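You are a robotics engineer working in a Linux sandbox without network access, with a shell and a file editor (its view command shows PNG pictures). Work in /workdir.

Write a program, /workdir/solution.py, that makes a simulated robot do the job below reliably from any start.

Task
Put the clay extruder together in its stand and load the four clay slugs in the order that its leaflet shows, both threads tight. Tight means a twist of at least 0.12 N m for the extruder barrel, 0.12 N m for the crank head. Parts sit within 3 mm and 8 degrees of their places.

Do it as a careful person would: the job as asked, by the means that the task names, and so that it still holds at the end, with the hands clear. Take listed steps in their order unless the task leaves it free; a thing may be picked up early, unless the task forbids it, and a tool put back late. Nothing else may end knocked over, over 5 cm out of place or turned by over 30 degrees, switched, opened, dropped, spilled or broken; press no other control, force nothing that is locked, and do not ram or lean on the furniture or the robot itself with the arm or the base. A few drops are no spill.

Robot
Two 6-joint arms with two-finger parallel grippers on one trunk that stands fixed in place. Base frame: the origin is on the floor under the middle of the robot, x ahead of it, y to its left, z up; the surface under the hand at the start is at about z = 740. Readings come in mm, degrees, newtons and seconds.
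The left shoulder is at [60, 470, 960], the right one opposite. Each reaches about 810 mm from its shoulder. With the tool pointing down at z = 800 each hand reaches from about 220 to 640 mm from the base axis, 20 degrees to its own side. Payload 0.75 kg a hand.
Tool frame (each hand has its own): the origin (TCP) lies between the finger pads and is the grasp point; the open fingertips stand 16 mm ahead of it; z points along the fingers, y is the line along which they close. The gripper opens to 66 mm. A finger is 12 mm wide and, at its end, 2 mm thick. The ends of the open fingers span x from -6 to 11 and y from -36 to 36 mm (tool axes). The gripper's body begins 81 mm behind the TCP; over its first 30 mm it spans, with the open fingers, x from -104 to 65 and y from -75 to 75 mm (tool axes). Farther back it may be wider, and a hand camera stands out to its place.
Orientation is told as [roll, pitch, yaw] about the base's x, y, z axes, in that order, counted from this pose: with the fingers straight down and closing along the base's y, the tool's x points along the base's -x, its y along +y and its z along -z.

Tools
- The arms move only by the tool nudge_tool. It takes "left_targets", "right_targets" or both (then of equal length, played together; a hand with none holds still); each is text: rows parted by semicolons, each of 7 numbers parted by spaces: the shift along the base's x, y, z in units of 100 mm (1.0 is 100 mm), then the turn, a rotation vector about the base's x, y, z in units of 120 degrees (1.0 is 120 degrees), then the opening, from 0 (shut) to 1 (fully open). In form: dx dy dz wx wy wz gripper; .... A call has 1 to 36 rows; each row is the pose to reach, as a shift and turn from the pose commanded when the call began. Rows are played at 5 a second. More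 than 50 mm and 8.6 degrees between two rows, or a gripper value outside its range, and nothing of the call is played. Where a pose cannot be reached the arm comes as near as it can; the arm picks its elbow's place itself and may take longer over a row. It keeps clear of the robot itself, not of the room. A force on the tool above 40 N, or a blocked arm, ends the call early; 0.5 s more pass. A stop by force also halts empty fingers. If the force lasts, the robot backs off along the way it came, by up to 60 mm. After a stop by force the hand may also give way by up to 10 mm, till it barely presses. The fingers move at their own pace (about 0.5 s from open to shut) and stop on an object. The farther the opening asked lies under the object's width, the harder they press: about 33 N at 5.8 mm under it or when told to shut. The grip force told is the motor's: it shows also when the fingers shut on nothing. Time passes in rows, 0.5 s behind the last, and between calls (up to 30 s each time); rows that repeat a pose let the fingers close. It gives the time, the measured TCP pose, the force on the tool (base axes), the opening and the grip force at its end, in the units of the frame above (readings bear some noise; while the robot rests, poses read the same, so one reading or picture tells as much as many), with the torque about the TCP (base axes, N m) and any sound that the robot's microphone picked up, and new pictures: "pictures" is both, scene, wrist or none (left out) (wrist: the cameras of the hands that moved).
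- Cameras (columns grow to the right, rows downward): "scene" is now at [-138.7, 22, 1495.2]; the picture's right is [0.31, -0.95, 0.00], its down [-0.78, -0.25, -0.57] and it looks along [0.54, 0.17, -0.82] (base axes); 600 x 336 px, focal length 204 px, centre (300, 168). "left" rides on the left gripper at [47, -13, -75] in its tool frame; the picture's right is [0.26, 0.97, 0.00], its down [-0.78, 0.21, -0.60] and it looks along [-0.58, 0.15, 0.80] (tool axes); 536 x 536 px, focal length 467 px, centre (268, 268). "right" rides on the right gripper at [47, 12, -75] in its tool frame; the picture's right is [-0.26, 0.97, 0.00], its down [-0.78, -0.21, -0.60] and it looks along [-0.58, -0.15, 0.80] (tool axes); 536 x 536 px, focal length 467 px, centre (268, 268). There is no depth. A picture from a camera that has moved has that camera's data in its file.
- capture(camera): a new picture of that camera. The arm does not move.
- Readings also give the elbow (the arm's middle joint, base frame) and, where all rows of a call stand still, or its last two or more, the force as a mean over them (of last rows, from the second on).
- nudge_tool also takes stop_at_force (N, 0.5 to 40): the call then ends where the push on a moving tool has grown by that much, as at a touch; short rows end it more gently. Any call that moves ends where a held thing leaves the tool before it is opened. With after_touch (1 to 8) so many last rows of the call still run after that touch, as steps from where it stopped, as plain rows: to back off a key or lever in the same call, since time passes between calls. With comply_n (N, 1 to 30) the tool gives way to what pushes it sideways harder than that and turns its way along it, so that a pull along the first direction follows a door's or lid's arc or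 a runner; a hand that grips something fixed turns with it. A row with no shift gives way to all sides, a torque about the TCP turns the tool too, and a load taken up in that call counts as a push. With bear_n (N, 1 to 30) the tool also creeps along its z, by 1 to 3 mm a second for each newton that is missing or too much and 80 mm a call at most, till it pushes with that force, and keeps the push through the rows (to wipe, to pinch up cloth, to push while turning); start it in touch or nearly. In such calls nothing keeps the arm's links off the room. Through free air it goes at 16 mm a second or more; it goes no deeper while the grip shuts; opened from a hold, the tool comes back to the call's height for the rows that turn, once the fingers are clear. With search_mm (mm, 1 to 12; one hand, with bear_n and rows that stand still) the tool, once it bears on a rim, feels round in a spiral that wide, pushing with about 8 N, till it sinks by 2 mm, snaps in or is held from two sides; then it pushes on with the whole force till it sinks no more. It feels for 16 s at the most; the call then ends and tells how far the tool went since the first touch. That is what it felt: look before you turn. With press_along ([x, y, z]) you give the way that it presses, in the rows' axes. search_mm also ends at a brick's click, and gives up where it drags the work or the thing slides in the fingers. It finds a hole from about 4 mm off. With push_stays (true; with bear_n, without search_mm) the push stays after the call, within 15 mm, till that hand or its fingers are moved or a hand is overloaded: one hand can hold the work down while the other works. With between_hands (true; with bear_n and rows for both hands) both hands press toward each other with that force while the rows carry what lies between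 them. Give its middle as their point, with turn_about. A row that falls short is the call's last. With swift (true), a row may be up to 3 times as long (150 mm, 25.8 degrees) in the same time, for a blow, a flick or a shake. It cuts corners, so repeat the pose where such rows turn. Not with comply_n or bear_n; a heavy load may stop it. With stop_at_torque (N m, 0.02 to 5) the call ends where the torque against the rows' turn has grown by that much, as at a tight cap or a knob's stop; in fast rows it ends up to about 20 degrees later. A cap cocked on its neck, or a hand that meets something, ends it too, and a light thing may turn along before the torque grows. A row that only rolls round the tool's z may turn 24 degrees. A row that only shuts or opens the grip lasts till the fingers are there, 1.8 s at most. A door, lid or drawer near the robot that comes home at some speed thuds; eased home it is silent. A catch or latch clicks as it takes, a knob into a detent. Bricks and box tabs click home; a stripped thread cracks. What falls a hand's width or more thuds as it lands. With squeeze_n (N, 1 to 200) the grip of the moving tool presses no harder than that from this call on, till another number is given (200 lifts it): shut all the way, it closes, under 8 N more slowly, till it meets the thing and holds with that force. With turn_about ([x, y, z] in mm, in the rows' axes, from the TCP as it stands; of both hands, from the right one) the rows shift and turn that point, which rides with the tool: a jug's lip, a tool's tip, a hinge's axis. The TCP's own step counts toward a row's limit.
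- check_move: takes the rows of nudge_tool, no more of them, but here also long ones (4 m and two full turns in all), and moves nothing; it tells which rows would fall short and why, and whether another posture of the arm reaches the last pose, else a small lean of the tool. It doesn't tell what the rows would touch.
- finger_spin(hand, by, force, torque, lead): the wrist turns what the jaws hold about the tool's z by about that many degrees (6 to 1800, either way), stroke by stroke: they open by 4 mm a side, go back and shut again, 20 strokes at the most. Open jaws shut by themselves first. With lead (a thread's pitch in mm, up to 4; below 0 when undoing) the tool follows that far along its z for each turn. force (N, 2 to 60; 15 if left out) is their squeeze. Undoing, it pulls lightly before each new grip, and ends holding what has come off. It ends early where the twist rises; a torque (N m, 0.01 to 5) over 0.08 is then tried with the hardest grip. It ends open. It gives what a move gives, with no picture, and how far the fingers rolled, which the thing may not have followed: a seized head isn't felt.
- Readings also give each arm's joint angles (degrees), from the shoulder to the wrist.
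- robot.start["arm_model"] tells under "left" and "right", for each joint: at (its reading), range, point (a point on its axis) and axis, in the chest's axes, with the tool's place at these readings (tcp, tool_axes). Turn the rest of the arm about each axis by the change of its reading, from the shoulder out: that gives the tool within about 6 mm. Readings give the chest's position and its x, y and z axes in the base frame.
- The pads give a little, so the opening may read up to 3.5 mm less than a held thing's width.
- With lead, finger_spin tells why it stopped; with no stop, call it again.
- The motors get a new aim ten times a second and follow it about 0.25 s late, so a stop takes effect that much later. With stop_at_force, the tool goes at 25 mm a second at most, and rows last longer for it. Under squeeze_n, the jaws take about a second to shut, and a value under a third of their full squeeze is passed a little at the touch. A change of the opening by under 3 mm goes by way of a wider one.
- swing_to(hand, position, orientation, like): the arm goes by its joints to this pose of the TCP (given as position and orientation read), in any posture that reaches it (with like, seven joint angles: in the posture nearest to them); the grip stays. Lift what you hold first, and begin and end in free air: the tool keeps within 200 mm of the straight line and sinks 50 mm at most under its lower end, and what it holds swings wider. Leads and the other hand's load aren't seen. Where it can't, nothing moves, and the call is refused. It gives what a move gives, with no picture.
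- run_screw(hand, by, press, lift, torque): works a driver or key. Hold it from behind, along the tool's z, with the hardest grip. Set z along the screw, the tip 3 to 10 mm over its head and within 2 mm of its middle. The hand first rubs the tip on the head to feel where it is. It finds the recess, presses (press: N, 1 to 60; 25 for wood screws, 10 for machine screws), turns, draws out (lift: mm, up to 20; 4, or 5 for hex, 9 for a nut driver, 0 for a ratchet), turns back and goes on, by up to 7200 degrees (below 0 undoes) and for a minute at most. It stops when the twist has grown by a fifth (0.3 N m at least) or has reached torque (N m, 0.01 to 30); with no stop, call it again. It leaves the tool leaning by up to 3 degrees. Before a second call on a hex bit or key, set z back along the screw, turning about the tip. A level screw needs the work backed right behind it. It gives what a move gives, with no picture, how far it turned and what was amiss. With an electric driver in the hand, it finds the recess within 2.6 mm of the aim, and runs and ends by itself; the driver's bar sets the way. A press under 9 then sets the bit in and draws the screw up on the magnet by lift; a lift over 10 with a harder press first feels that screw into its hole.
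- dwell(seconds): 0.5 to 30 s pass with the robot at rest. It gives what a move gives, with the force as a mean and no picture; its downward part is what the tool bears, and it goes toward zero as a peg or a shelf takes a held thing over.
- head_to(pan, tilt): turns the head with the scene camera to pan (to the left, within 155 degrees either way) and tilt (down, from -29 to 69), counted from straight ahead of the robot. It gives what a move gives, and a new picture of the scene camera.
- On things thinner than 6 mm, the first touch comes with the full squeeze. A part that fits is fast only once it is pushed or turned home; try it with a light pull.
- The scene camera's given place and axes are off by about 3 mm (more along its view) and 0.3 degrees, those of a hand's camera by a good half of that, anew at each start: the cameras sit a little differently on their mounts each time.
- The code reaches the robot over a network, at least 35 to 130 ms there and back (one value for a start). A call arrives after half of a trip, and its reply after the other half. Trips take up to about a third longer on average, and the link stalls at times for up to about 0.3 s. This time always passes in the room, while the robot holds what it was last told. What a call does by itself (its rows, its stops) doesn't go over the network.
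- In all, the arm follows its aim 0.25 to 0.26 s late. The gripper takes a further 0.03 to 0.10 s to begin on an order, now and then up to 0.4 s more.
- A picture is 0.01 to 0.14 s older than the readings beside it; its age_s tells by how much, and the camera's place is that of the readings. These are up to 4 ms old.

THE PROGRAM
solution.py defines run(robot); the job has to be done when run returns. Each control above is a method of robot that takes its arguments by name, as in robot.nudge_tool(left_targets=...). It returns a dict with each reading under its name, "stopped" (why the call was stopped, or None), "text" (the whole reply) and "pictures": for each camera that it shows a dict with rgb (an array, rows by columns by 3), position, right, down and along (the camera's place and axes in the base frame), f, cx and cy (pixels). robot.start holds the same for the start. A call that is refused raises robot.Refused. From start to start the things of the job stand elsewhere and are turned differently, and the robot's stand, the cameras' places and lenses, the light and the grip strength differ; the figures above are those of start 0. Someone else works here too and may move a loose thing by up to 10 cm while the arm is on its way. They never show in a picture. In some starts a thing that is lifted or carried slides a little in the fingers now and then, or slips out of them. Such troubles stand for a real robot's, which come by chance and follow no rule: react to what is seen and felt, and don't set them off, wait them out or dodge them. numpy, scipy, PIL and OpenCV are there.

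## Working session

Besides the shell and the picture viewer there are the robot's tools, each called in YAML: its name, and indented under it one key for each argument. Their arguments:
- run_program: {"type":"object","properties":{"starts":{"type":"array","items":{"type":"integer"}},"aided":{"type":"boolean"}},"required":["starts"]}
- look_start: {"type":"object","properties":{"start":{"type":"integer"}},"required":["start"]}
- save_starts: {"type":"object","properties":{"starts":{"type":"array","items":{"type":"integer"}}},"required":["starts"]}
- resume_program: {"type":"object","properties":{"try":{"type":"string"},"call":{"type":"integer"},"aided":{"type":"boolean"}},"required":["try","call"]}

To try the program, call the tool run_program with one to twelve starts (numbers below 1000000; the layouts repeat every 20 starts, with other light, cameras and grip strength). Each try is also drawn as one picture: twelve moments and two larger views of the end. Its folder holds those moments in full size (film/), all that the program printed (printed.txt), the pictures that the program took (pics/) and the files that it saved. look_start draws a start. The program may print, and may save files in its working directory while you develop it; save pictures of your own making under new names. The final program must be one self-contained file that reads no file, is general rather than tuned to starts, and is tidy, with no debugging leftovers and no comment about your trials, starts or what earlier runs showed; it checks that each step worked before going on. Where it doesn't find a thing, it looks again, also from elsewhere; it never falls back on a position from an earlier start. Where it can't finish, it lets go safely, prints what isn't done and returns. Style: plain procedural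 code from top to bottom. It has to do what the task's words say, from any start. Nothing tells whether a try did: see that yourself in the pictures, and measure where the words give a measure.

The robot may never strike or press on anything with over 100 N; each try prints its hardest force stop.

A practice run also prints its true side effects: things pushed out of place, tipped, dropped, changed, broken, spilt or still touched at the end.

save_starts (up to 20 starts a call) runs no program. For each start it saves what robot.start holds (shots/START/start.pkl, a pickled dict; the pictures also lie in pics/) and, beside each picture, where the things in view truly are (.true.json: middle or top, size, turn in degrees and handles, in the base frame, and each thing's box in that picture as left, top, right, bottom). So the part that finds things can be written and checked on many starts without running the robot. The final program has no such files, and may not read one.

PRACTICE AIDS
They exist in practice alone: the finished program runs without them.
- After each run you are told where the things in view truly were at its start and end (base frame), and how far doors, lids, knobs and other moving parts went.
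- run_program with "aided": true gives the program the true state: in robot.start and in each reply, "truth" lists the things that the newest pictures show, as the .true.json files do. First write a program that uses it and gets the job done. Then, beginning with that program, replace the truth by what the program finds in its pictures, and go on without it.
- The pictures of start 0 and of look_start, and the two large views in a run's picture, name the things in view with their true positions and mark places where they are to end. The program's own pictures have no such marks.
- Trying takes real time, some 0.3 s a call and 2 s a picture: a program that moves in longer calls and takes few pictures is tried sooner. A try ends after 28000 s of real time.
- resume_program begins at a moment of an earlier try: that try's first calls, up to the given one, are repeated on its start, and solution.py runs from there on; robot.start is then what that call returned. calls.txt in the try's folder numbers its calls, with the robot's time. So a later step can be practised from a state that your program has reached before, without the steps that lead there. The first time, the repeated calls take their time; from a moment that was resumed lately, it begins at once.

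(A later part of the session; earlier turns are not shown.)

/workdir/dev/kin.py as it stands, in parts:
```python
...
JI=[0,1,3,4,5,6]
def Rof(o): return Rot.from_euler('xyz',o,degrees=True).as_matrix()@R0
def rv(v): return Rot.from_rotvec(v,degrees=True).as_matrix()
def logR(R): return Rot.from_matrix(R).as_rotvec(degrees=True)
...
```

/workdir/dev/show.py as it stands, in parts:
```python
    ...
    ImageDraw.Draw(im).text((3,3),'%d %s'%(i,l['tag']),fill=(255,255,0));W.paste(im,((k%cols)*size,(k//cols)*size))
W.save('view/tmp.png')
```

```bash
cd /workdir; python3 -c "
import sys; sys.path.insert(0,'dev')
from kin import *
np.set_printoptions(precision=1,suppress=True,linewidth=200)
st,log=pickle.load(open('runs/006_start0/log.pkl','rb'))
for i,l in enumerate(log[:-1]):
    r=l['r'];h=l['h']
    if 15<i<78: print(i,l['tag'],l['pc'][2].round(),np.array(r[h+'_position'])-l['pc'],logR(Rof(r[h+'_orientation'])@l['Rc'].T),r[h+'_force'] if i%4==0 or i>70 else '',r['stopped'] and 'STOP' or '')
print([(i,l['tag']) for i,l in enumerate(log) if l['r']['pictures']][-22:])
"
```

```text
16 base 830.0 [ -3.9  -2.8 -13.2] [-1.4  1.5 -0.1] [-6.1, -6.0, -4.2] 
17 zero 830.0 [ -3.7  -2.7 -12.8] [-1.4  1.5 -0.1]  
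18 zero 830.0 [ -3.7  -2.3 -12.5] [-1.4  1.5 -0.1]  
19 zero 830.0 [ -3.6  -2.2 -12.2] [-1.4  1.5 -0.1]  
20 zero 830.0 [ -3.1  -2.2 -11.7] [-1.4  1.5 -0.1] [-3.3, -3.1, -2.9] 
21 zero 830.0 [ -3.   -2.1 -11.5] [-1.3  1.4 -0.1]  
22 zero 830.0 [ -2.9  -2.  -11.3] [-1.3  1.4 -0.1]  
23 dwell 830.0 [ -3.   -1.8 -11.3] [-1.3  1.4 -0.1]  
24 dwell 830.0 [ -2.9  -1.7 -11. ] [-1.2  1.4 -0.1] [-1.0, -2.0, -3.4] 
25 dwell 830.0 [ -2.8  -1.7 -10.8] [-1.2  1.4 -0.1]  
26 dwell 830.0 [ -2.6  -1.8 -10.4] [-1.2  1.4 -0.1]  
27 updown 830.0 [-2.8 -1.7 -7.6] [-1.   1.2 -0.1]  
28 updown 830.0 [-2.6 -1.8 -4.5] [-0.7  1.   0. ] [6.1, 10.0, 1.2] 
29 updown 830.0 [-1.8 -1.3 -2.9] [-0.6  0.9  0. ]  
30 updown 830.0 [-1.3 -2.3 -3.4] [-0.7  1.   0. ]  
31 updown 830.0 [-0.9 -1.8 -2.2] [-0.5  0.9  0. ]  
32 updown 830.0 [-1.1 -2.  -1.3] [-0.6  0.9  0. ] [3.0, 4.4, 2.5] 
33 updown 830.0 [-1.2 -2.4 -2.1] [-0.6  1.   0. ]  
34 updown 830.0 [-0.5 -1.5 -0.6] [-0.4  0.8  0. ]  
35 diag 830.0 [-0.1 -1.8  0.5] [-0.2  0.7 -0.1]  
36 diag 830.0 [-1.1 -2.6 -0.9] [-0.5  0.9 -0.2] [2.2, 2.6, 2.2] 
37 diag 830.0 [-0.3 -3.4 -1. ] [-0.5  0.9 -0.2]  
38 diag 830.0 [-0.7 -3.4 -0.8] [-0.6  1.  -0.2]  
39 diag 830.0 [-0.1 -1.3  1.2] [-0.2  0.7 -0.1]  
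40 diag 830.0 [ 0.3 -1.3  1.6] [-0.2  0.6 -0.1] [3.6, 4.3, 3.9] 
41 diag 830.0 [-0.6 -2.5  0.1] [-0.4  0.9 -0.1]  
42 diag 830.0 [ 0.  -3.3 -0.2] [-0.4  0.9 -0.1]  
43 step 829.0 [ 0.1 -3.1  0.7] [-0.4  0.9 -0.1]  
44 step 828.0 [ 0.2 -2.8  1.5] [-0.3  0.8 -0.1] [2.9, 2.9, 3.2] 
45 step 827.0 [ 0.6 -2.6  2.4] [-0.2  0.7 -0.1]  
46 step 826.0 [ 0.1 -1.7  3. ] [-0.   0.6 -0.1]  
47 step 825.0 [ 0.  -1.7  3.6] [-0.   0.6 -0.1]  
48 step 824.0 [ 0.1 -1.6  4.1] [ 0.1  0.5 -0.1] [3.6, 3.8, 5.4] 
49 step 823.0 [ 0.2 -1.7  4.5] [ 0.1  0.5 -0.1]  
50 step 822.0 [ 0.1 -1.8  5. ] [ 0.   0.6 -0.1]  
51 step 821.0 [-0.3 -2.   4.8] [ 0.   0.6 -0.1]  
52 step 820.0 [-0.6 -2.2  4.8] [-0.   0.6 -0.1] [-0.6, -1.1, 4.3] 
53 step 819.0 [-0.3 -2.2  4.6] [-0.   0.6 -0.1]  
54 step 818.0 [-0.7 -2.5  2.6] [-0.2  0.7 -0.1]  
55 stepup 819.0 [-0.6 -2.4  1.4] [-0.2  0.6 -0.1]  
56 stepup 820.0 [-0.6 -2.4  0.3] [-0.2  0.6 -0.1] [-4.4, -6.3, 2.2] 
57 stepup 821.0 [-0.8 -2.7 -0.4] [-0.3  0.8 -0.1]  
58 stepup 822.0 [-0.8 -2.6 -1.4] [-0.3  0.8 -0.1]  
59 stepup 823.0 [-1.  -2.8 -2.5] [-0.4  0.9 -0.1]  
60 stepup 824.0 [-1.1 -2.9 -3.5] [-0.4  0.8 -0.2] [-2.9, -5.3, 0.2] 
61 stepup 825.0 [-1.5 -3.4 -4.4] [-0.6  1.  -0.2]  
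62 stepup 826.0 [-1.6 -3.6 -5.3] [-0.6  1.  -0.2]  
63 stepup 827.0 [-1.8 -3.7 -6.3] [-0.7  1.1 -0.1]  
64 stepup 828.0 [-1.9 -3.9 -7.3] [-0.8  1.1 -0.1] [-4.4, -6.0, -1.2] 
65 stepup 829.0 [-2.4 -3.6 -8.2] [-0.8  1.1 -0.2]  
66 stepup 830.0 [-2.6 -3.7 -9.2] [-0.9  1.2 -0.2]  
67 stepup 831.0 [ -3.2  -4.5 -10.4] [-1.2  1.4 -0.2]  
68 stepup 832.0 [ -3.2  -4.5 -11.1] [-1.2  1.4 -0.2] [-4.4, -5.2, -2.8] 
69 stepup 833.0 [ -3.5  -4.7 -11.7] [-1.3  1.5 -0.2]  
70 stepup 834.0 [ -3.4  -4.6 -12.4] [-1.3  1.5 -0.2]  
71  900.0 [ -3.3  -2.1 -21.3] [-2.3  2.1 -0.4] [-1.0, -1.7, -7.7] 
72  900.0 [-2.8  0.5 -1.6] [-0.3  0.6  0.5] [-18.5, -22.2, -3.2] 
73 nozzle 816.0 [-0.   0.1  4.4] [-0.1  0.2  0.1] [2.8, 3.7, 4.8] 
74 nozzle 767.0 [-29.9  -1.9  42. ] [-3.8 10.2  0.1] [-6.1, -7.9, -0.8] STOP
75 nozzle 756.0 [-24.7  -1.6  54.3] [-3.4  9.   1. ] [13.4, 16.5, 4.2] 
76  900.0 [-30.3  -6.2  24. ] [-5.2 11.4  0. ] [-2.0, -0.3, -8.4] 
77  900.0 [-29.3   1.6  45.9] [-3.5 11.1 -0.3] [8.9, 5.3, -2.1] 
[(51, 'step'), (54, 'step'), (58, 'stepup'), (62, 'stepup'), (66, 'stepup'), (70, 'stepup'), (73, 'nozzle'), (74, 'nozzle'), (75, 'nozzle'), (78, 'die'), (79, 'die'), (80, 'die'), (82, 'barrel'), (83, 'barrel'), (84, 'barrel'), (85, 'barrel'), (87, 'fingers'), (88, 'fingers'), (89, 'fingers'), (90, 'fingers'), (91, 'fingers'), (93, 'scene')]
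```

```bash
cd /workdir; cat > dev/crop.py <<'E'
import sys,pickle,numpy as np,cv2
# crop.py log cols size  idx:cx:cy:half ...   (coordinates in the upright picture)
st,log=pickle.load(open(sys.argv[1],'rb'));cols=int(sys.argv[2]);size=int(sys.argv[3]);T=[]
for a in sys.argv[4:]:
    i,cx,cy,hf=map(int,a.split(':'));l=log[i]
    im=l['r']['pictures'][l['h']]['rgb'][::-1,::-1,::-1]
    s=size/(2*hf);M=np.array([[s,0,-(cx-hf)*s+s/2-.5],[0,s,-(cy-hf)*s+s/2-.5]])
    o=cv2.warpAffine(np.ascontiguousarray(im),M,(size,size),flags=cv2.INTER_CUBIC)
    for v in range((cx-hf)//50*50+50,cx+hf,50): cv2.putText(o,'|%d'%v,(int((v-cx+hf)*s)-2,12),0,.4,(0,255,255))
    for v in range((cy-hf)//50*50+50,cy+hf,50): cv2.putText(o,'-%d'%v,(0,int((v-cy+hf)*s)+4),0,.4,(0,255,255))
    cv2.putText(o,str(i),(size-30,size-8),0,.5,(0,255,255));T.append(o)
while len(T)%cols:T.append(T[0]*0)
cv2.imwrite('view/tmp.png',np.vstack([np.hstack(T[k:k+cols]) for k in range(0,len(T),cols)]))
E
python3 dev/crop.py runs/006_start0/log.pkl 3 600 5:268:240:130 14:268:240:130 73:268:268:80 79:268:268:100 83:268:268:170 85:268:268:170
```

```text
(no output)
```

View /workdir/view/tmp.png

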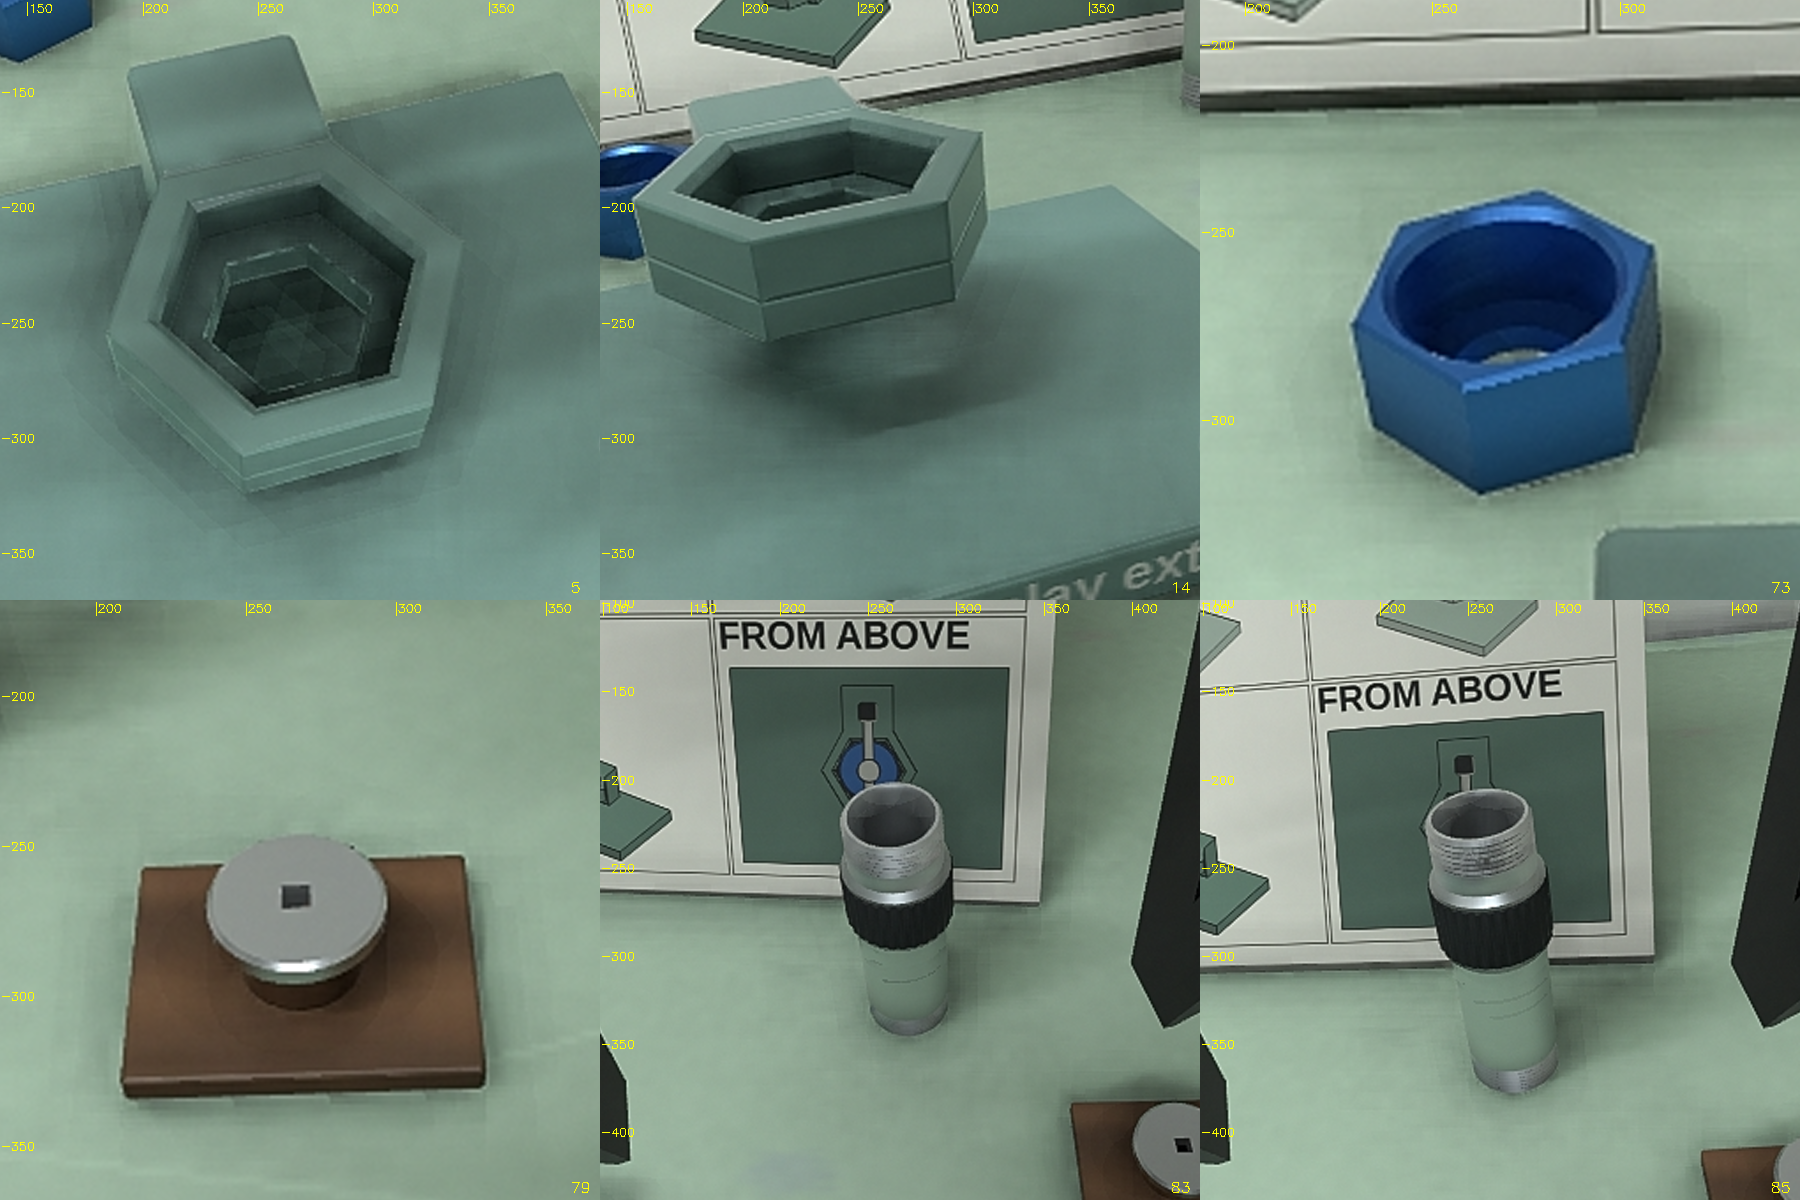

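```bash
cd /workdir; cat > dev/vis0.py <<'E'
import sys; sys.path.insert(0,'/workdir/dev')
from kin import *
import cv2
from scipy.optimize import least_squares
np.set_printoptions(precision=2,suppress=True,linewidth=200)
def camof(pic):
    R=np.array([pic['right'],pic['down'],pic['along']]).T;U,_,V=np.linalg.svd(R)
    return U@V,np.array(pic['position'],float)
def proj(pic,cam,P):
    X=(np.asarray(P)-cam[1])@cam[0]
    return X[...,:2]/X[...,2:]*pic['f']+[pic['cx']-.5,pic['cy']-.5]
def seg(a,b,n,m=.12):
    a=np.array(a,float);b=np.array(b,float);t=np.linspace(m,1-m,n)[:,None]
    return a+(b-a)*t,np.tile((b-a)/np.linalg.norm(b-a),(n,1))
def hexv(ap,z,c=(0,0),yaw=0):
    a=np.radians(30+yaw+60*np.arange(6));r=ap/np.cos(np.pi/6)
    return np.c_[c[0]+r*np.cos(a),c[1]+r*np.sin(a),np.full(6,z)]
def prism(V,z0,z1):
    V=np.array(V,float)[:,:2];e=np.roll(V,-1,0)-V;n=np.c_[e[:,1],-e[:,0]];n/=np.linalg.norm(n,axis=1)[:,None]
    return np.vstack([np.c_[n,0*n[:,0],(n*V).sum(1)],[0,0,1,z1],[0,0,-1,-z0]])
def hidden(P,C,solids,eps=.4):
    hid=np.zeros(len(P),bool);D=C-P
    for S in solids:
        num=S[:,3]-eps-P@S[:,:3].T;den=D@S[:,:3].T
        t=num/np.where(np.abs(den)<1e-9,1e-9,den)
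        hid|=np.maximum(np.where(den<0,t,-1).max(1),0)<np.minimum(np.where(den>=0,t,9).min(1),1)
    return hid
def sample(im,uv):
    uv=uv.astype(np.float32);return cv2.remap(im,uv[...,0],uv[...,1],cv2.INTER_LINEAR,borderMode=cv2.BORDER_REPLICATE)
def prep(pic,s=.7):
    im=np.log(pic['rgb'].astype(np.float32)+15);im=cv2.GaussianBlur(im,(0,0),s)
    return im
def normals(pic,cam,P,T):
    uv=proj(pic,cam,P);t=proj(pic,cam,P+.01*T)-uv;t/=np.linalg.norm(t,axis=1)[:,None]+1e-12
    return uv,np.c_[t[:,1],-t[:,0]]
def search(im,uv,n,L):
    s=np.arange(-L-1,L+1.01,.5);t=np.c_[-n[:,1],n[:,0]]
    pr=sum(sample(im,uv[:,None]+s[None,:,None]*n[:,None]+k*t[:,None]) for k in (-2,-1,0,1,2))/5
    g=np.linalg.norm(pr[:,2:]-pr[:,:-2],axis=2);s=s[1:-1]
    pk=(g[:,1:-1]>=g[:,:-2])&(g[:,1:-1]>=g[:,2:])
    k=(np.sqrt(g[:,1:-1])*pk*np.exp(-(s[1:-1]/L)**2/1.5)).argmax(1)+1;i=np.arange(len(k))
    a,b,c=g[i,k-1],g[i,k],g[i,k+1]
    return s[k]+.25*np.clip((a-c)/np.minimum(a-2*b+c,-1e-9),-1,1),b*pk[i,k-1]
def draw(pic,cam,P,found=None,c=None,hf=268,size=600):
    im=np.ascontiguousarray(pic['rgb'][::-1,::-1,::-1]);uv=535-proj(pic,cam,P)
    cx,cy=(268,268) if c is None else 535-proj(pic,cam,np.array(c,float))
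    s=size/(2*hf);M=np.array([[s,0,-(cx-hf)*s],[0,s,-(cy-hf)*s]])
    o=cv2.warpAffine(im,M,(size,size),flags=cv2.INTER_CUBIC)
    for u in uv: cv2.circle(o,tuple(int(v) for v in np.clip(M@np.r_[u,1],-1e4,1e4)*8),8,(0,0,255),-1,cv2.LINE_AA,3)
    if found is not None:
        for u in 535-found: cv2.circle(o,tuple(int(v) for v in M@np.r_[u,1]*8),8,(0,255,255),-1,cv2.LINE_AA,3)
    return o
def tile(T,cols,out='view/tmp.png'):
    T=list(T)
    while len(T)%cols:T.append(T[0]*0)
    cv2.imwrite(out,np.vstack([np.hstack(T[k:k+cols]) for k in range(0,len(T),cols)]))
E
cat > dev/t.py <<'E'
from vis0 import *
st,log=pickle.load(open('runs/006_start0/log.pkl','rb'))
def up(x,y,cx,cy,hf,ox=0,oy=0): s=600/(2*hf); return 535-np.array([(x-ox+.5)/s-.5+cx-hf,(y-oy+.5)/s-.5+cy-hf])
tile([draw(log[i]['r']['pictures']['right'],camof(log[i]['r']['pictures']['right']),np.array([[425+a*55,-15+b*75,z] for a in(-1,1) for b in (-1,1) for z in (740,752)]+list(hexv(22,791,(425,-15))))) for i in (1,2,7,8,11,12)],3)
E
PYTHONPATH=dev python3 dev/t.py
```

```text
Traceback (most recent call last):
  File "/workdir/dev/t.py", line 1, in <module>
    from vis0 import *
  File "/workdir/dev/vis0.py", line 3, in <module>
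    import cv2
ModuleNotFoundError: No module named 'cv2'
```

View /workdir/view/tmp.png

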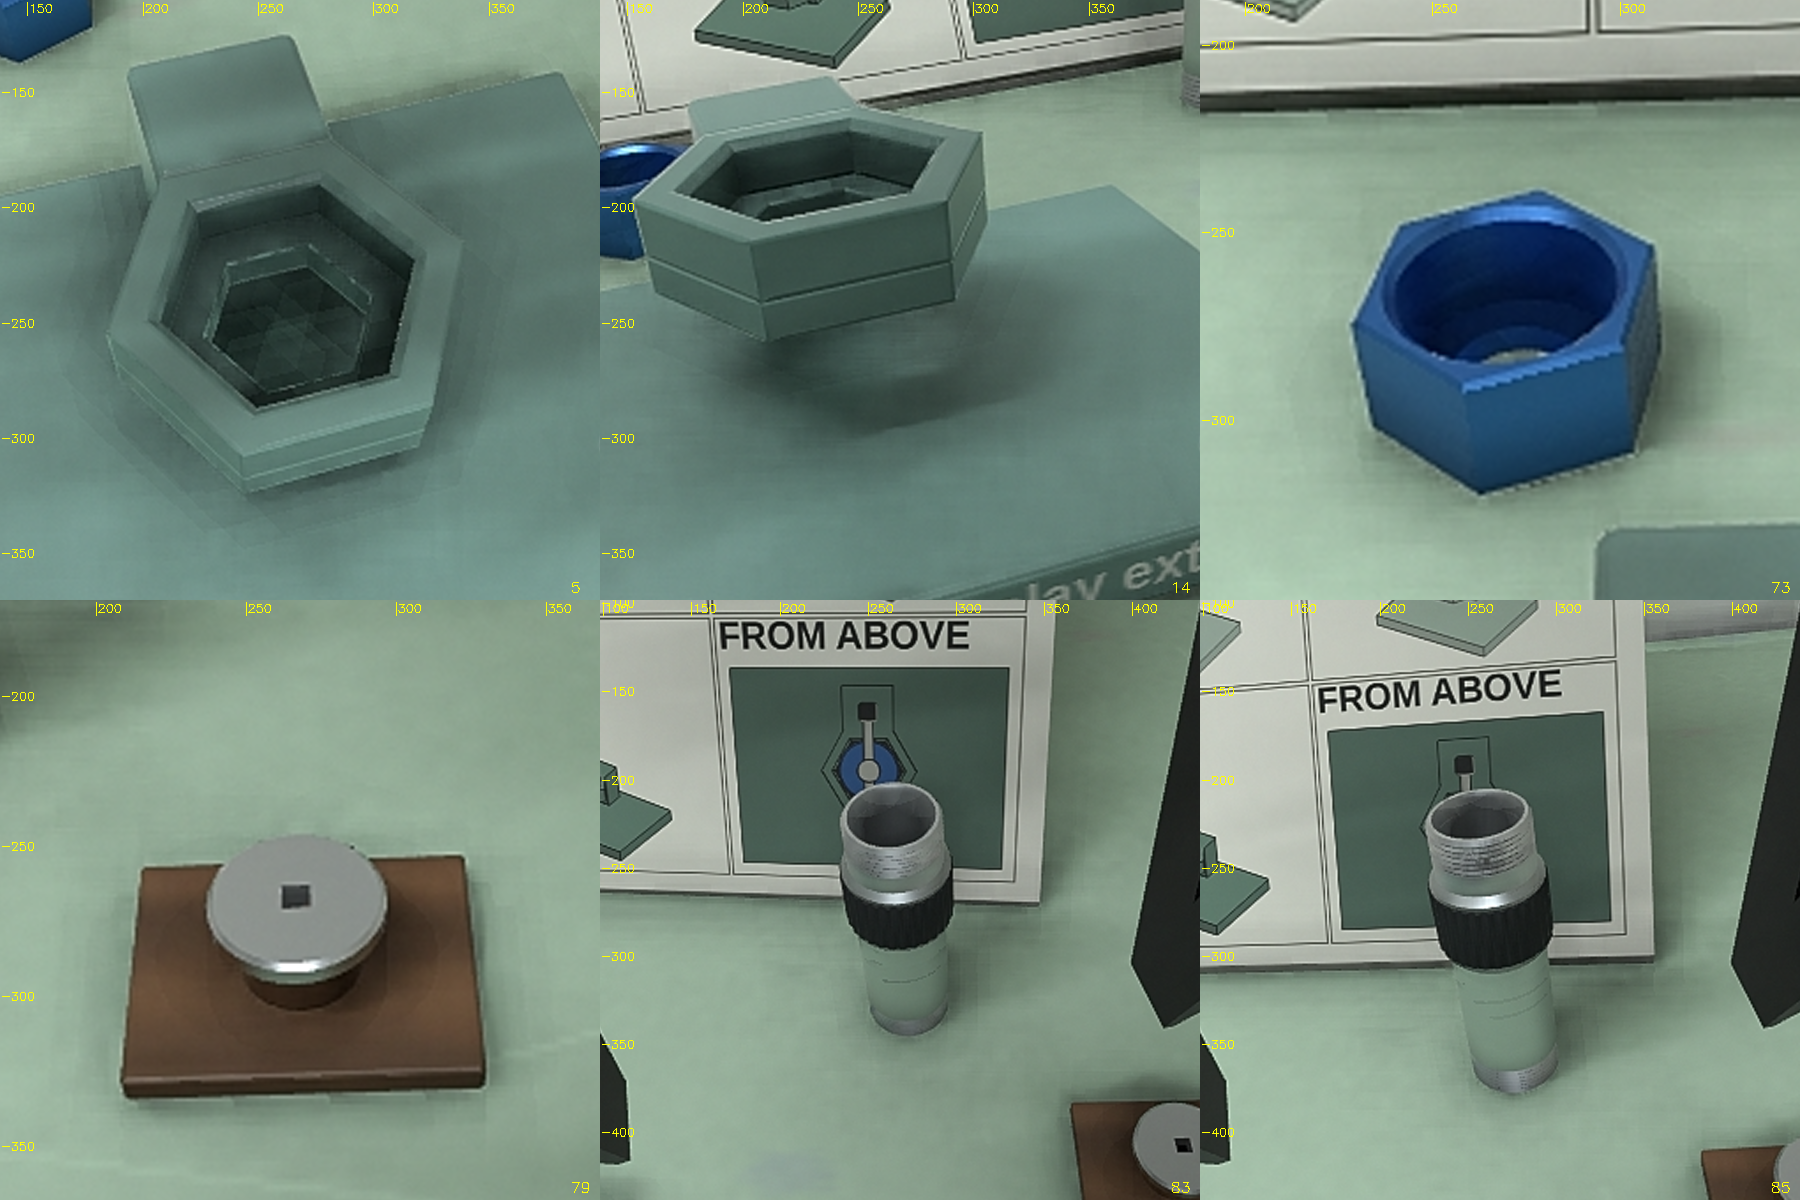

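```bash
cd /workdir; cat > dev/standfit.py <<'E'
from vis0 import *
NAMES='sx sy zt ao ai zb zm pt px py pz pw pd'.split()
G0=dict(sx=0,sy=0,zt=51,ao=22,ai=17.8,zb=35,zm=41,pt=12,px=46,py=12,pz=51,pw=75,pd=55)
def stand(g,C):
    E=[];c=(g['sx'],g['sy'])
    pl=np.array([[1,-1],[1,1],[-1,1],[-1,-1]])*[g['pd'],g['pw']]
    def ring(V,z,n):
        for k in range(len(V)): E.append(seg([*V[k][:2],z],[*V[(k+1)%len(V)][:2],z],n))
    ring(pl,g['pt'],16);ring(pl,0,12)
    ho=hexv(g['ao'],0,c);ring(ho,g['zt'],7);ring(ho,g['zb'],5);ring(ho,g['zm'],4);ring(hexv(g['ai'],0,c),g['zt'],8)
    for v in ho: E.append(seg([*v[:2],g['zb']],[*v[:2],g['zt']],3))
    po=np.array([[g['sx']+g['ao'],-g['py']],[g['px'],-g['py']],[g['px'],g['py']],[g['sx']+g['ao'],g['py']]])
    for k in range(3): E.append(seg([*po[k],g['pz']],[*po[k+1],g['pz']],6))
    for v in po[1:3]: E.append(seg([*v,g['pt']],[*v,g['pz']],6))
    P=np.vstack([e[0] for e in E]);T=np.vstack([e[1] for e in E])
    if C is None: return P,T
    return P,T,~hidden(P,C,[prism(pl,0,g['pt']),prism(ho,g['zb'],g['zt']),prism(po,0,g['pz'])],.05)
def pert(cam,x): return rv(x[3:])@cam[0],cam[1]+x[:3]
def matches(pic,cam,g,O,L,fm):
    P,T,v=stand(g,cam[1]-O);uv,n=normals(pic,cam,P+O,T)
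    v&=(uv>6).all(1)&(uv<529).all(1);v&=sample(fm,uv[:,None])[:,0]<.01
    d,s=search(pic['im'],uv[v],n[v],L);i=np.where(v)[0];k=s>.025
    return i[k],(uv[v]+d[:,None]*n[v])[k],n[v][k]
def coarse(pic,cam,g,O,fm):
    P,T,v=stand(g,cam[1]-O);uv,n=normals(pic,cam,P+O,T);uv=uv[v];n=n[v]
    im=cv2.GaussianBlur(pic['im'],(0,0),1.5).mean(2);gx=cv2.Sobel(im,-1,1,0)/8*(fm<.01);gy=cv2.Sobel(im,-1,0,1)/8*(fm<.01)
    sh=np.mgrid[-40:41:2,-40:41:2].reshape(2,-1).T;U=uv[None]+sh[:,None]
    sc=np.minimum(np.abs(sample(gx,U)*n[:,0]+sample(gy,U)*n[:,1]),.03).sum(1);b=sh[sc.argmax()]
    return np.r_[0,0,0,cam[0]@np.degrees([b[1]/467,-b[0]/467,0])]
if __name__=='__main__':
    V=[]
    for run,O,idx in (('006_start0',[425,-15,740],None),('005_start11',[375,-65,740],range(1,15))):
        st,log=pickle.load(open(f'runs/{run}/log.pkl','rb'))
        pics=[l['r']['pictures']['right'] for l in log if l['h']=='right' and l['r']['pictures'] and l['tag'] in('stand','nozzle','barrel')]
        fm=cv2.dilate((np.max([p['rgb'].max(2) for p in pics],0)<85).astype(np.float32),np.ones((15,15)))
        for i,l in enumerate(log):
            if l['h']=='right' and l['r']['pictures'] and l['tag'] in('stand','base','updown','diag','step','stepup') and (idx is None or i in idx):
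                pic=l['r']['pictures']['right'];pic['im']=prep(pic);V.append(dict(pic=pic,cam=camof(pic),O=np.array(O,float),fm=fm,l=l,i=i,run=run))
    g=dict(G0)
    for v in V: v['x']=coarse(v['pic'],v['cam'],g,v['O'],v['fm'])
    free=[k for k in NAMES if k not in('pw',)]
    for L in (12,10,8,6,4,3,2):
        P,_=stand(g,None)
        for v in V:
            for it in range(2):
                v['m']=i,u,n=matches(v['pic'],pert(v['cam'],v['x']),g,v['O'],L,v['fm'])
                f=lambda x:np.r_[((proj(v['pic'],pert(v['cam'],x),P[i]+v['O'])-u)*n).sum(1),x[:3]/20,x[3:]/10]
                v['x']=least_squares(f,v['x'],loss='cauchy',f_scale=L/4).x
        U=[v for v in V if v['l']['tag']=='stand']
        def f(z):
            gg=dict(g,**dict(zip(free,z)));P,_=stand(gg,None);r=[]
            for k,v in enumerate(U):
                i,u,n=v['m'];r.append(((proj(v['pic'],pert(v['cam'],z[len(free)+6*k:][:6]),P[i]+v['O'])-u)*n).sum(1))
            return np.concatenate(r)
        s=least_squares(f,np.r_[[g[k] for k in free],np.concatenate([v['x'] for v in U])],loss='cauchy',f_scale=L/4,max_nfev=12)
        g.update(zip(free,s.x))
        for k,v in enumerate(U):v['x']=s.x[len(free)+6*k:][:6]
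        print(L,{k:round(float(x),2) for k,x in g.items()},np.median(np.abs(s.fun)).round(2))
    for v in V:
        r=v['l']['r'];p=np.array(r['right_position']);Rx=rv(v['x'][3:])
        print(v['i'],v['l']['tag'],np.array(r['right_joint angles'])[JI].round(),'dTCP',(Rx@(p-v['cam'][1])+v['cam'][1]+v['x'][:3]-p).round(1),'rot',v['x'][3:].round(1))
    tile([draw(v['pic'],pert(v['cam'],v['x']),stand(g,None)[0][v['m'][0]]+v['O'],None,v['O']+[0,0,30],200,500) for v in (V[2],V[7],V[13],V[-12],V[-5],V[-3])],3)
    pickle.dump([{k:v[k] for k in('x','cam','i','run')} for v in V],open('dev/standposes.pkl','wb'))
E
rm view/tmp.png; time python3 dev/standfit.py
```

```text
12 {'sx': 0.64, 'sy': -0.31, 'zt': 46.81, 'ao': 22.7, 'ai': 16.36, 'zb': 32.48, 'zm': 38.28, 'pt': 10.02, 'px': 45.84, 'py': 13.56, 'pz': 47.44, 'pw': 75.0, 'pd': 54.65} 0.87
10 {'sx': 0.75, 'sy': -0.22, 'zt': 46.71, 'ao': 22.96, 'ai': 16.33, 'zb': 32.63, 'zm': 38.43, 'pt': 10.26, 'px': 46.11, 'py': 13.72, 'pz': 47.23, 'pw': 75.0, 'pd': 54.51} 0.73
8 {'sx': 0.6, 'sy': -0.1, 'zt': 47.06, 'ao': 23.02, 'ai': 16.32, 'zb': 32.96, 'zm': 38.79, 'pt': 10.5, 'px': 45.93, 'py': 13.72, 'pz': 47.5, 'pw': 75.0, 'pd': 54.43} 0.65
6 {'sx': 0.45, 'sy': -0.06, 'zt': 47.44, 'ao': 23.04, 'ai': 16.32, 'zb': 33.3, 'zm': 39.12, 'pt': 10.65, 'px': 45.83, 'py': 13.7, 'pz': 47.74, 'pw': 75.0, 'pd': 54.43} 0.59
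4 {'sx': 0.22, 'sy': -0.08, 'zt': 47.71, 'ao': 23.01, 'ai': 16.32, 'zb': 33.49, 'zm': 39.34, 'pt': 10.69, 'px': 45.67, 'py': 13.69, 'pz': 47.92, 'pw': 75.0, 'pd': 54.47} 0.52
3 {'sx': 0.08, 'sy': -0.08, 'zt': 47.93, 'ao': 23.01, 'ai': 16.33, 'zb': 33.66, 'zm': 39.51, 'pt': 10.78, 'px': 45.56, 'py': 13.69, 'pz': 48.12, 'pw': 75.0, 'pd': 54.53} 0.46
2 {'sx': -0.14, 'sy': -0.1, 'zt': 48.18, 'ao': 23.01, 'ai': 16.33, 'zb': 33.89, 'zm': 39.7, 'pt': 10.85, 'px': 45.38, 'py': 13.68, 'pz': 48.36, 'pw': 75.0, 'pd': 54.62} 0.4
1 stand [64. 41. 49. -0. 90. 64.] dTCP [-2.8  0.5  3.4] rot [ 2.   1.4 -1.7]
2 stand [60. 46. 53. -0. 81. 60.] dTCP [-2.8  1.8  2.5] rot [ 1.9  1.2 -2.1]
3 stand [56. 52. 52. -0. 77. 56.] dTCP [-2.7  1.8  2.3] rot [ 1.9  1.1 -2.2]
4 stand [ 61.  48.  67. -15.  61.  68.] dTCP [-1.8  1.5 -1.6] rot [ 1.7  0.6 -2.6]
5 stand [52. 61. 34.  8. 92. 52.] dTCP [-2.6  1.1  1.8] rot [ 1.7  0.7 -1.9]
6 stand [53. 54. 43.  3. 95. 14.] dTCP [-1.8  1.4  1.6] rot [ 2.   0.8 -1.9]
7 stand [55. 41. 69.  0. 73. 15.] dTCP [-2.6  1.4  1.1] rot [ 2.3  0.6 -2.2]
8 stand [ 58.  29.  99. -10.  36.  24.] dTCP [-1.8  0.6  0.1] rot [ 2.5  0.6 -2.4]
9 stand [54. 30. 89. -0. 52.  3.] dTCP [-1.9  0.5  1. ] rot [ 2.4  0.6 -2.3]
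10 stand [ 49.  38.  72.   1.  72. -31.] dTCP [-1.4  1.5  2.9] rot [ 1.9  1.  -2.4]
11 stand [ 46.  42.  63.   0.  76. -64.] dTCP [0.2 1.5 2. ] rot [ 2.   1.3 -2.1]
12 stand [56. 32. 76.  0. 75. 16.] dTCP [-2.2  1.   2. ] rot [ 2.2  0.9 -2.1]
13 stand [58. 56. 37. -0. 87. 78.] dTCP [-3.1  1.5  2.2] rot [ 1.8  1.2 -1.7]
14 stand [ 66.  45.  75. -28.  55.  81.] dTCP [-1.8  1.  -2.4] rot [ 1.7  0.9 -2.7]
15 stand [56. 45. 71. -7. 57. 39.] dTCP [-3.3  0.9  1.2] rot [ 2.2  0.8 -1.9]
16 base [52. 45. 68. -3. 58. 14.] dTCP [-1.   0.8  0.1] rot [ 2.6  0.5 -2.3]
27 updown [52. 45. 68. -3. 58. 14.] dTCP [-1.   0.7  0.1] rot [ 2.7  0.7 -2.3]
28 updown [52. 44. 68. -3. 58. 13.] dTCP [-1.2  0.7  0.4] rot [ 2.7  0.6 -2.3]
29 updown [52. 44. 68. -3. 58. 13.] dTCP [-1.2  0.9  0.2] rot [ 2.7  0.6 -2.3]
30 updown [52. 44. 68. -2. 58. 13.] dTCP [-1.   0.9  1.4] rot [ 2.3  1.1 -2.3]
31 updown [52. 44. 68. -2. 58. 13.] dTCP [-1.2  0.7  0.7] rot [ 2.6  0.8 -2.2]
32 updown [52. 44. 68. -2. 58. 13.] dTCP [-1.2  0.8  1.5] rot [ 2.3  1.  -2.3]
33 updown [52. 44. 68. -2. 58. 13.] dTCP [-1.   1.   1.3] rot [ 2.3  1.1 -2.2]
34 updown [52. 44. 68. -2. 58. 13.] dTCP [-1.   0.7  1.1] rot [ 2.4  1.  -2.1]
35 diag [52. 44. 68. -2. 58. 13.] dTCP [-0.9  1.   1.6] rot [ 2.2  1.1 -2.2]
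36 diag [52. 44. 68. -2. 58. 13.] dTCP [-1.2  0.9  1.3] rot [ 2.3  1.  -2.3]
37 diag [52. 44. 68. -2. 58. 13.] dTCP [-1.3  0.9  1.7] rot [ 2.3  1.1 -2.3]
45 step [52. 44. 68. -2. 57. 13.] dTCP [-1.   1.   1.5] rot [ 2.3  1.1 -2.2]
48 step [52. 44. 68. -2. 57. 13.] dTCP [-1.1  0.7  0.7] rot [ 2.6  0.8 -2.2]
51 step [52. 44. 69. -2. 56. 13.] dTCP [-1.   0.8  0.7] rot [ 2.6  0.8 -2.2]
54 step [52. 44. 69. -2. 56. 13.] dTCP [-1.4  0.5  0.4] rot [ 2.6  0.6 -2.3]
58 stepup [52. 44. 68. -2. 56. 13.] dTCP [-1.2  0.7  0.3] rot [ 2.6  0.6 -2.3]
62 stepup [52. 44. 68. -2. 57. 13.] dTCP [-1.2  0.9  0.3] rot [ 2.7  0.6 -2.3]
66 stepup [52. 44. 68. -2. 57. 13.] dTCP [-1.2  1.   1.2] rot [ 2.3  1.  -2.2]
70 stepup [52. 44. 68. -2. 58. 13.] dTCP [-1.2  1.   1.5] rot [ 2.3  1.  -2.3]
1 stand [67. 26. 77. -0. 79. 67.] dTCP [-0.2 -6.2 -0.1] rot [0.9 3.1 1.2]
2 stand [62. 31. 80. -0. 70. 62.] dTCP [-0.3 -5.2 -1.1] rot [0.8 2.9 0.8]
3 stand [58. 36. 80. -0. 64. 58.] dTCP [-0.3 -4.9 -1.3] rot [0.8 2.7 0.5]
4 stand [ 64.  35.  91. -17.  51.  74.] dTCP [ 0.6 -7.4 -4.6] rot [-0.4  2.1 -0.3]
5 stand [51. 44. 66. 12. 80. 48.] dTCP [-0.  -3.9  0.9] rot [2.3 3.  1. ]
6 stand [ 46.  56.  45.  21. 100.  46.] dTCP [ 0.9 -3.5  2.3] rot [2.3 3.  1.4]
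7 stand [ 52.  54.  44.   6. 108.  14.] dTCP [-14.4   2.1  -7.8] rot [ 0.1 -3.4  1.1]
8 stand [56. 28. 92.  1. 62. 15.] dTCP [-0.7 -5.2 -1.6] rot [1.1 2.6 0.6]
9 stand [ 60.  18. 116. -14.  29.  31.] dTCP [ 2.9 -8.5 -4.7] rot [-0.1  1.5 -0.3]
10 stand [ 61.  20. 124. -71.  12.  89.] dTCP [ 9.6 -9.9 -6.6] rot [ 1.1 -1.  -3.1]
11 stand [  64.   27.  132. -143.   30.  164.] dTCP [13.4 -9.4 -2. ] rot [ 1.2 -1.9 -1.9]
12 stand [ 59.  24. 124. -76.  10.  82.] dTCP [11.  -4.8 -6.5] rot [ 0.1 -1.5 -3.3]
13 stand [  56.   23.  125. -102.    4.  104.] dTCP [12.4 -8.4 -3.1] rot [ 0.  -1.3 -1.8]
14 stand [ 69.  29. 112. -59.  29.  60.] dTCP [  8.1 -12.2  -5.7] rot [-0.8  0.  -1.1]
real	2m4.857s
user	2m17.537s
sys	0m2.238s
```

View /workdir/view/tmp.png

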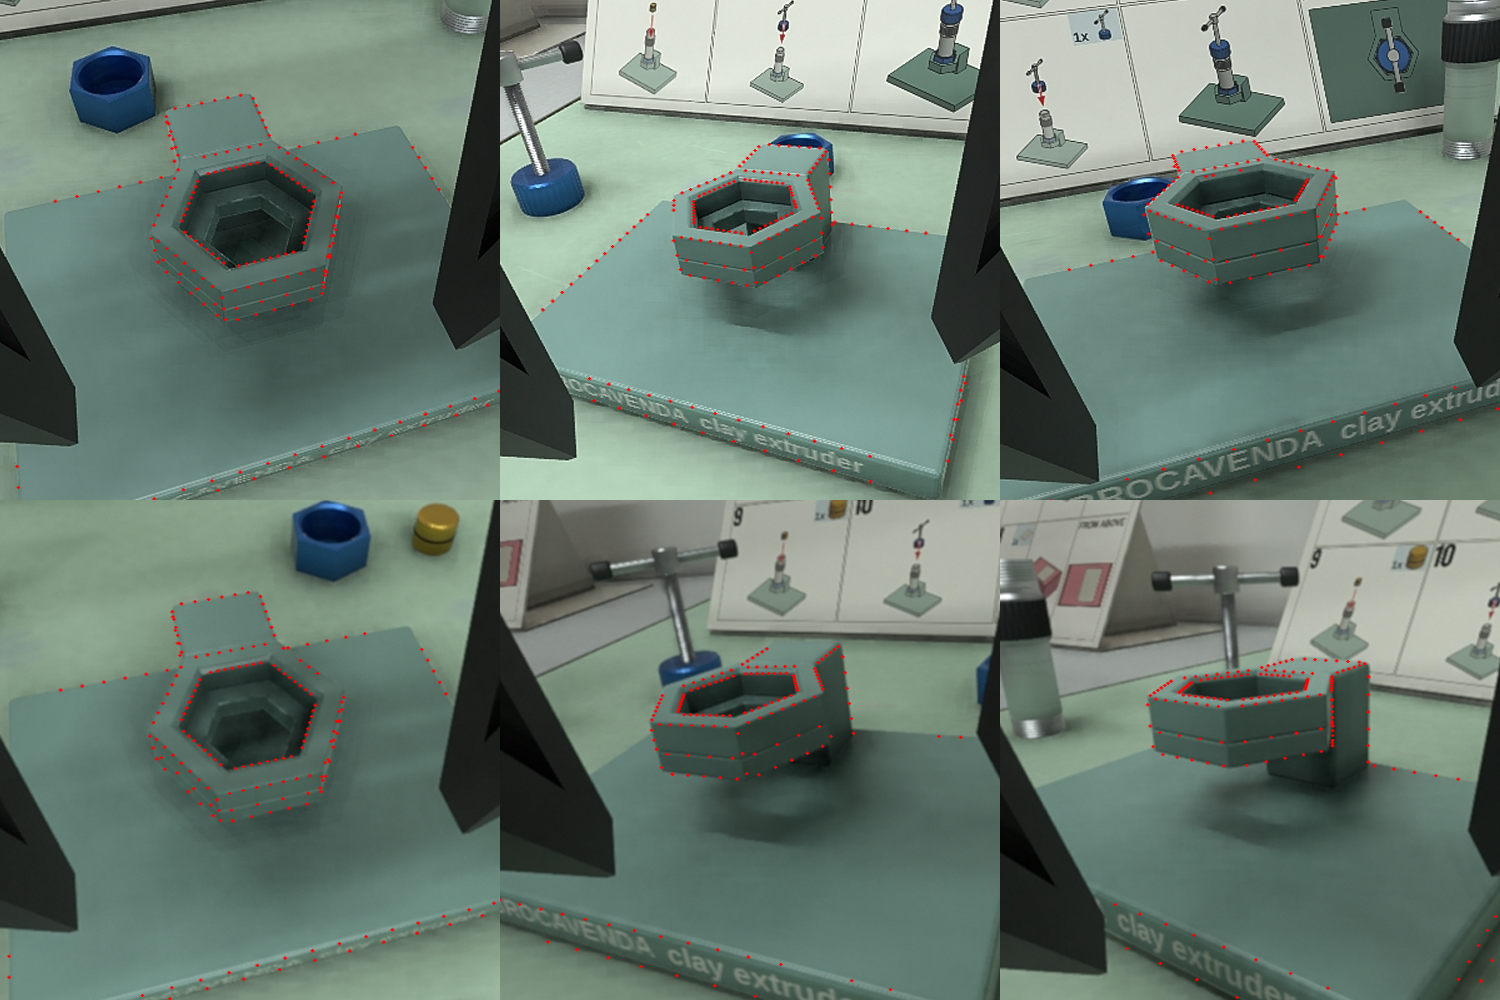

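```bash
cd /workdir; cat > dev/t.py <<'E'
from vis0 import *
def toolcam(st,h):
    pic=st['pictures'][h];Rc,pc=camof(pic);R=Rof(st[h+'_orientation']);p=np.array(st[h+'_position'])
    return R.T@Rc,R.T@(pc-p)
for h in('left','right'):
    A=[toolcam(pickle.load(open(f'shots/{s}/start.pkl','rb')),h) for s in range(20)]
    np.set_printoptions(precision=4)
    print(h,np.mean([a[0] for a in A],0).T,np.mean([a[1] for a in A],0),np.std([a[1] for a in A],0))
st,log=pickle.load(open('runs/006_start0/log.pkl','rb'))
T=[]
for i in (87,89,90):
    r=log[i]['r'];pic=dict(r['pictures']['right']);g=r['right_opening']/2;print(g*2)
    pic['rgb']=(255*(pic['rgb']/255.)**.45).astype(np.uint8)
    P=np.array([[x,s*(g+d),z] for x in(-6,6) for s in(-1,1) for d in (0,) for z in (16,0,-20)])
    T.append(draw(pic,toolcam(r,'right'),P))
tile(T,3)
E
python3 dev/t.py
```

```text
left [[ 0.2556  0.9668 -0.0001]
 [-0.7757  0.205  -0.5969]
 [-0.577   0.1527  0.8023]] [ 47.1895 -12.5444 -74.9368] [0.8942 0.6853 0.1633]
right [[-0.2559  0.9667  0.0001]
 [-0.7757 -0.2053 -0.5968]
 [-0.5769 -0.1528  0.8024]] [ 47.0905  12.4225 -76.0745] [0.5833 0.4978 0.149 ]
66.0
33.2
16.9
```

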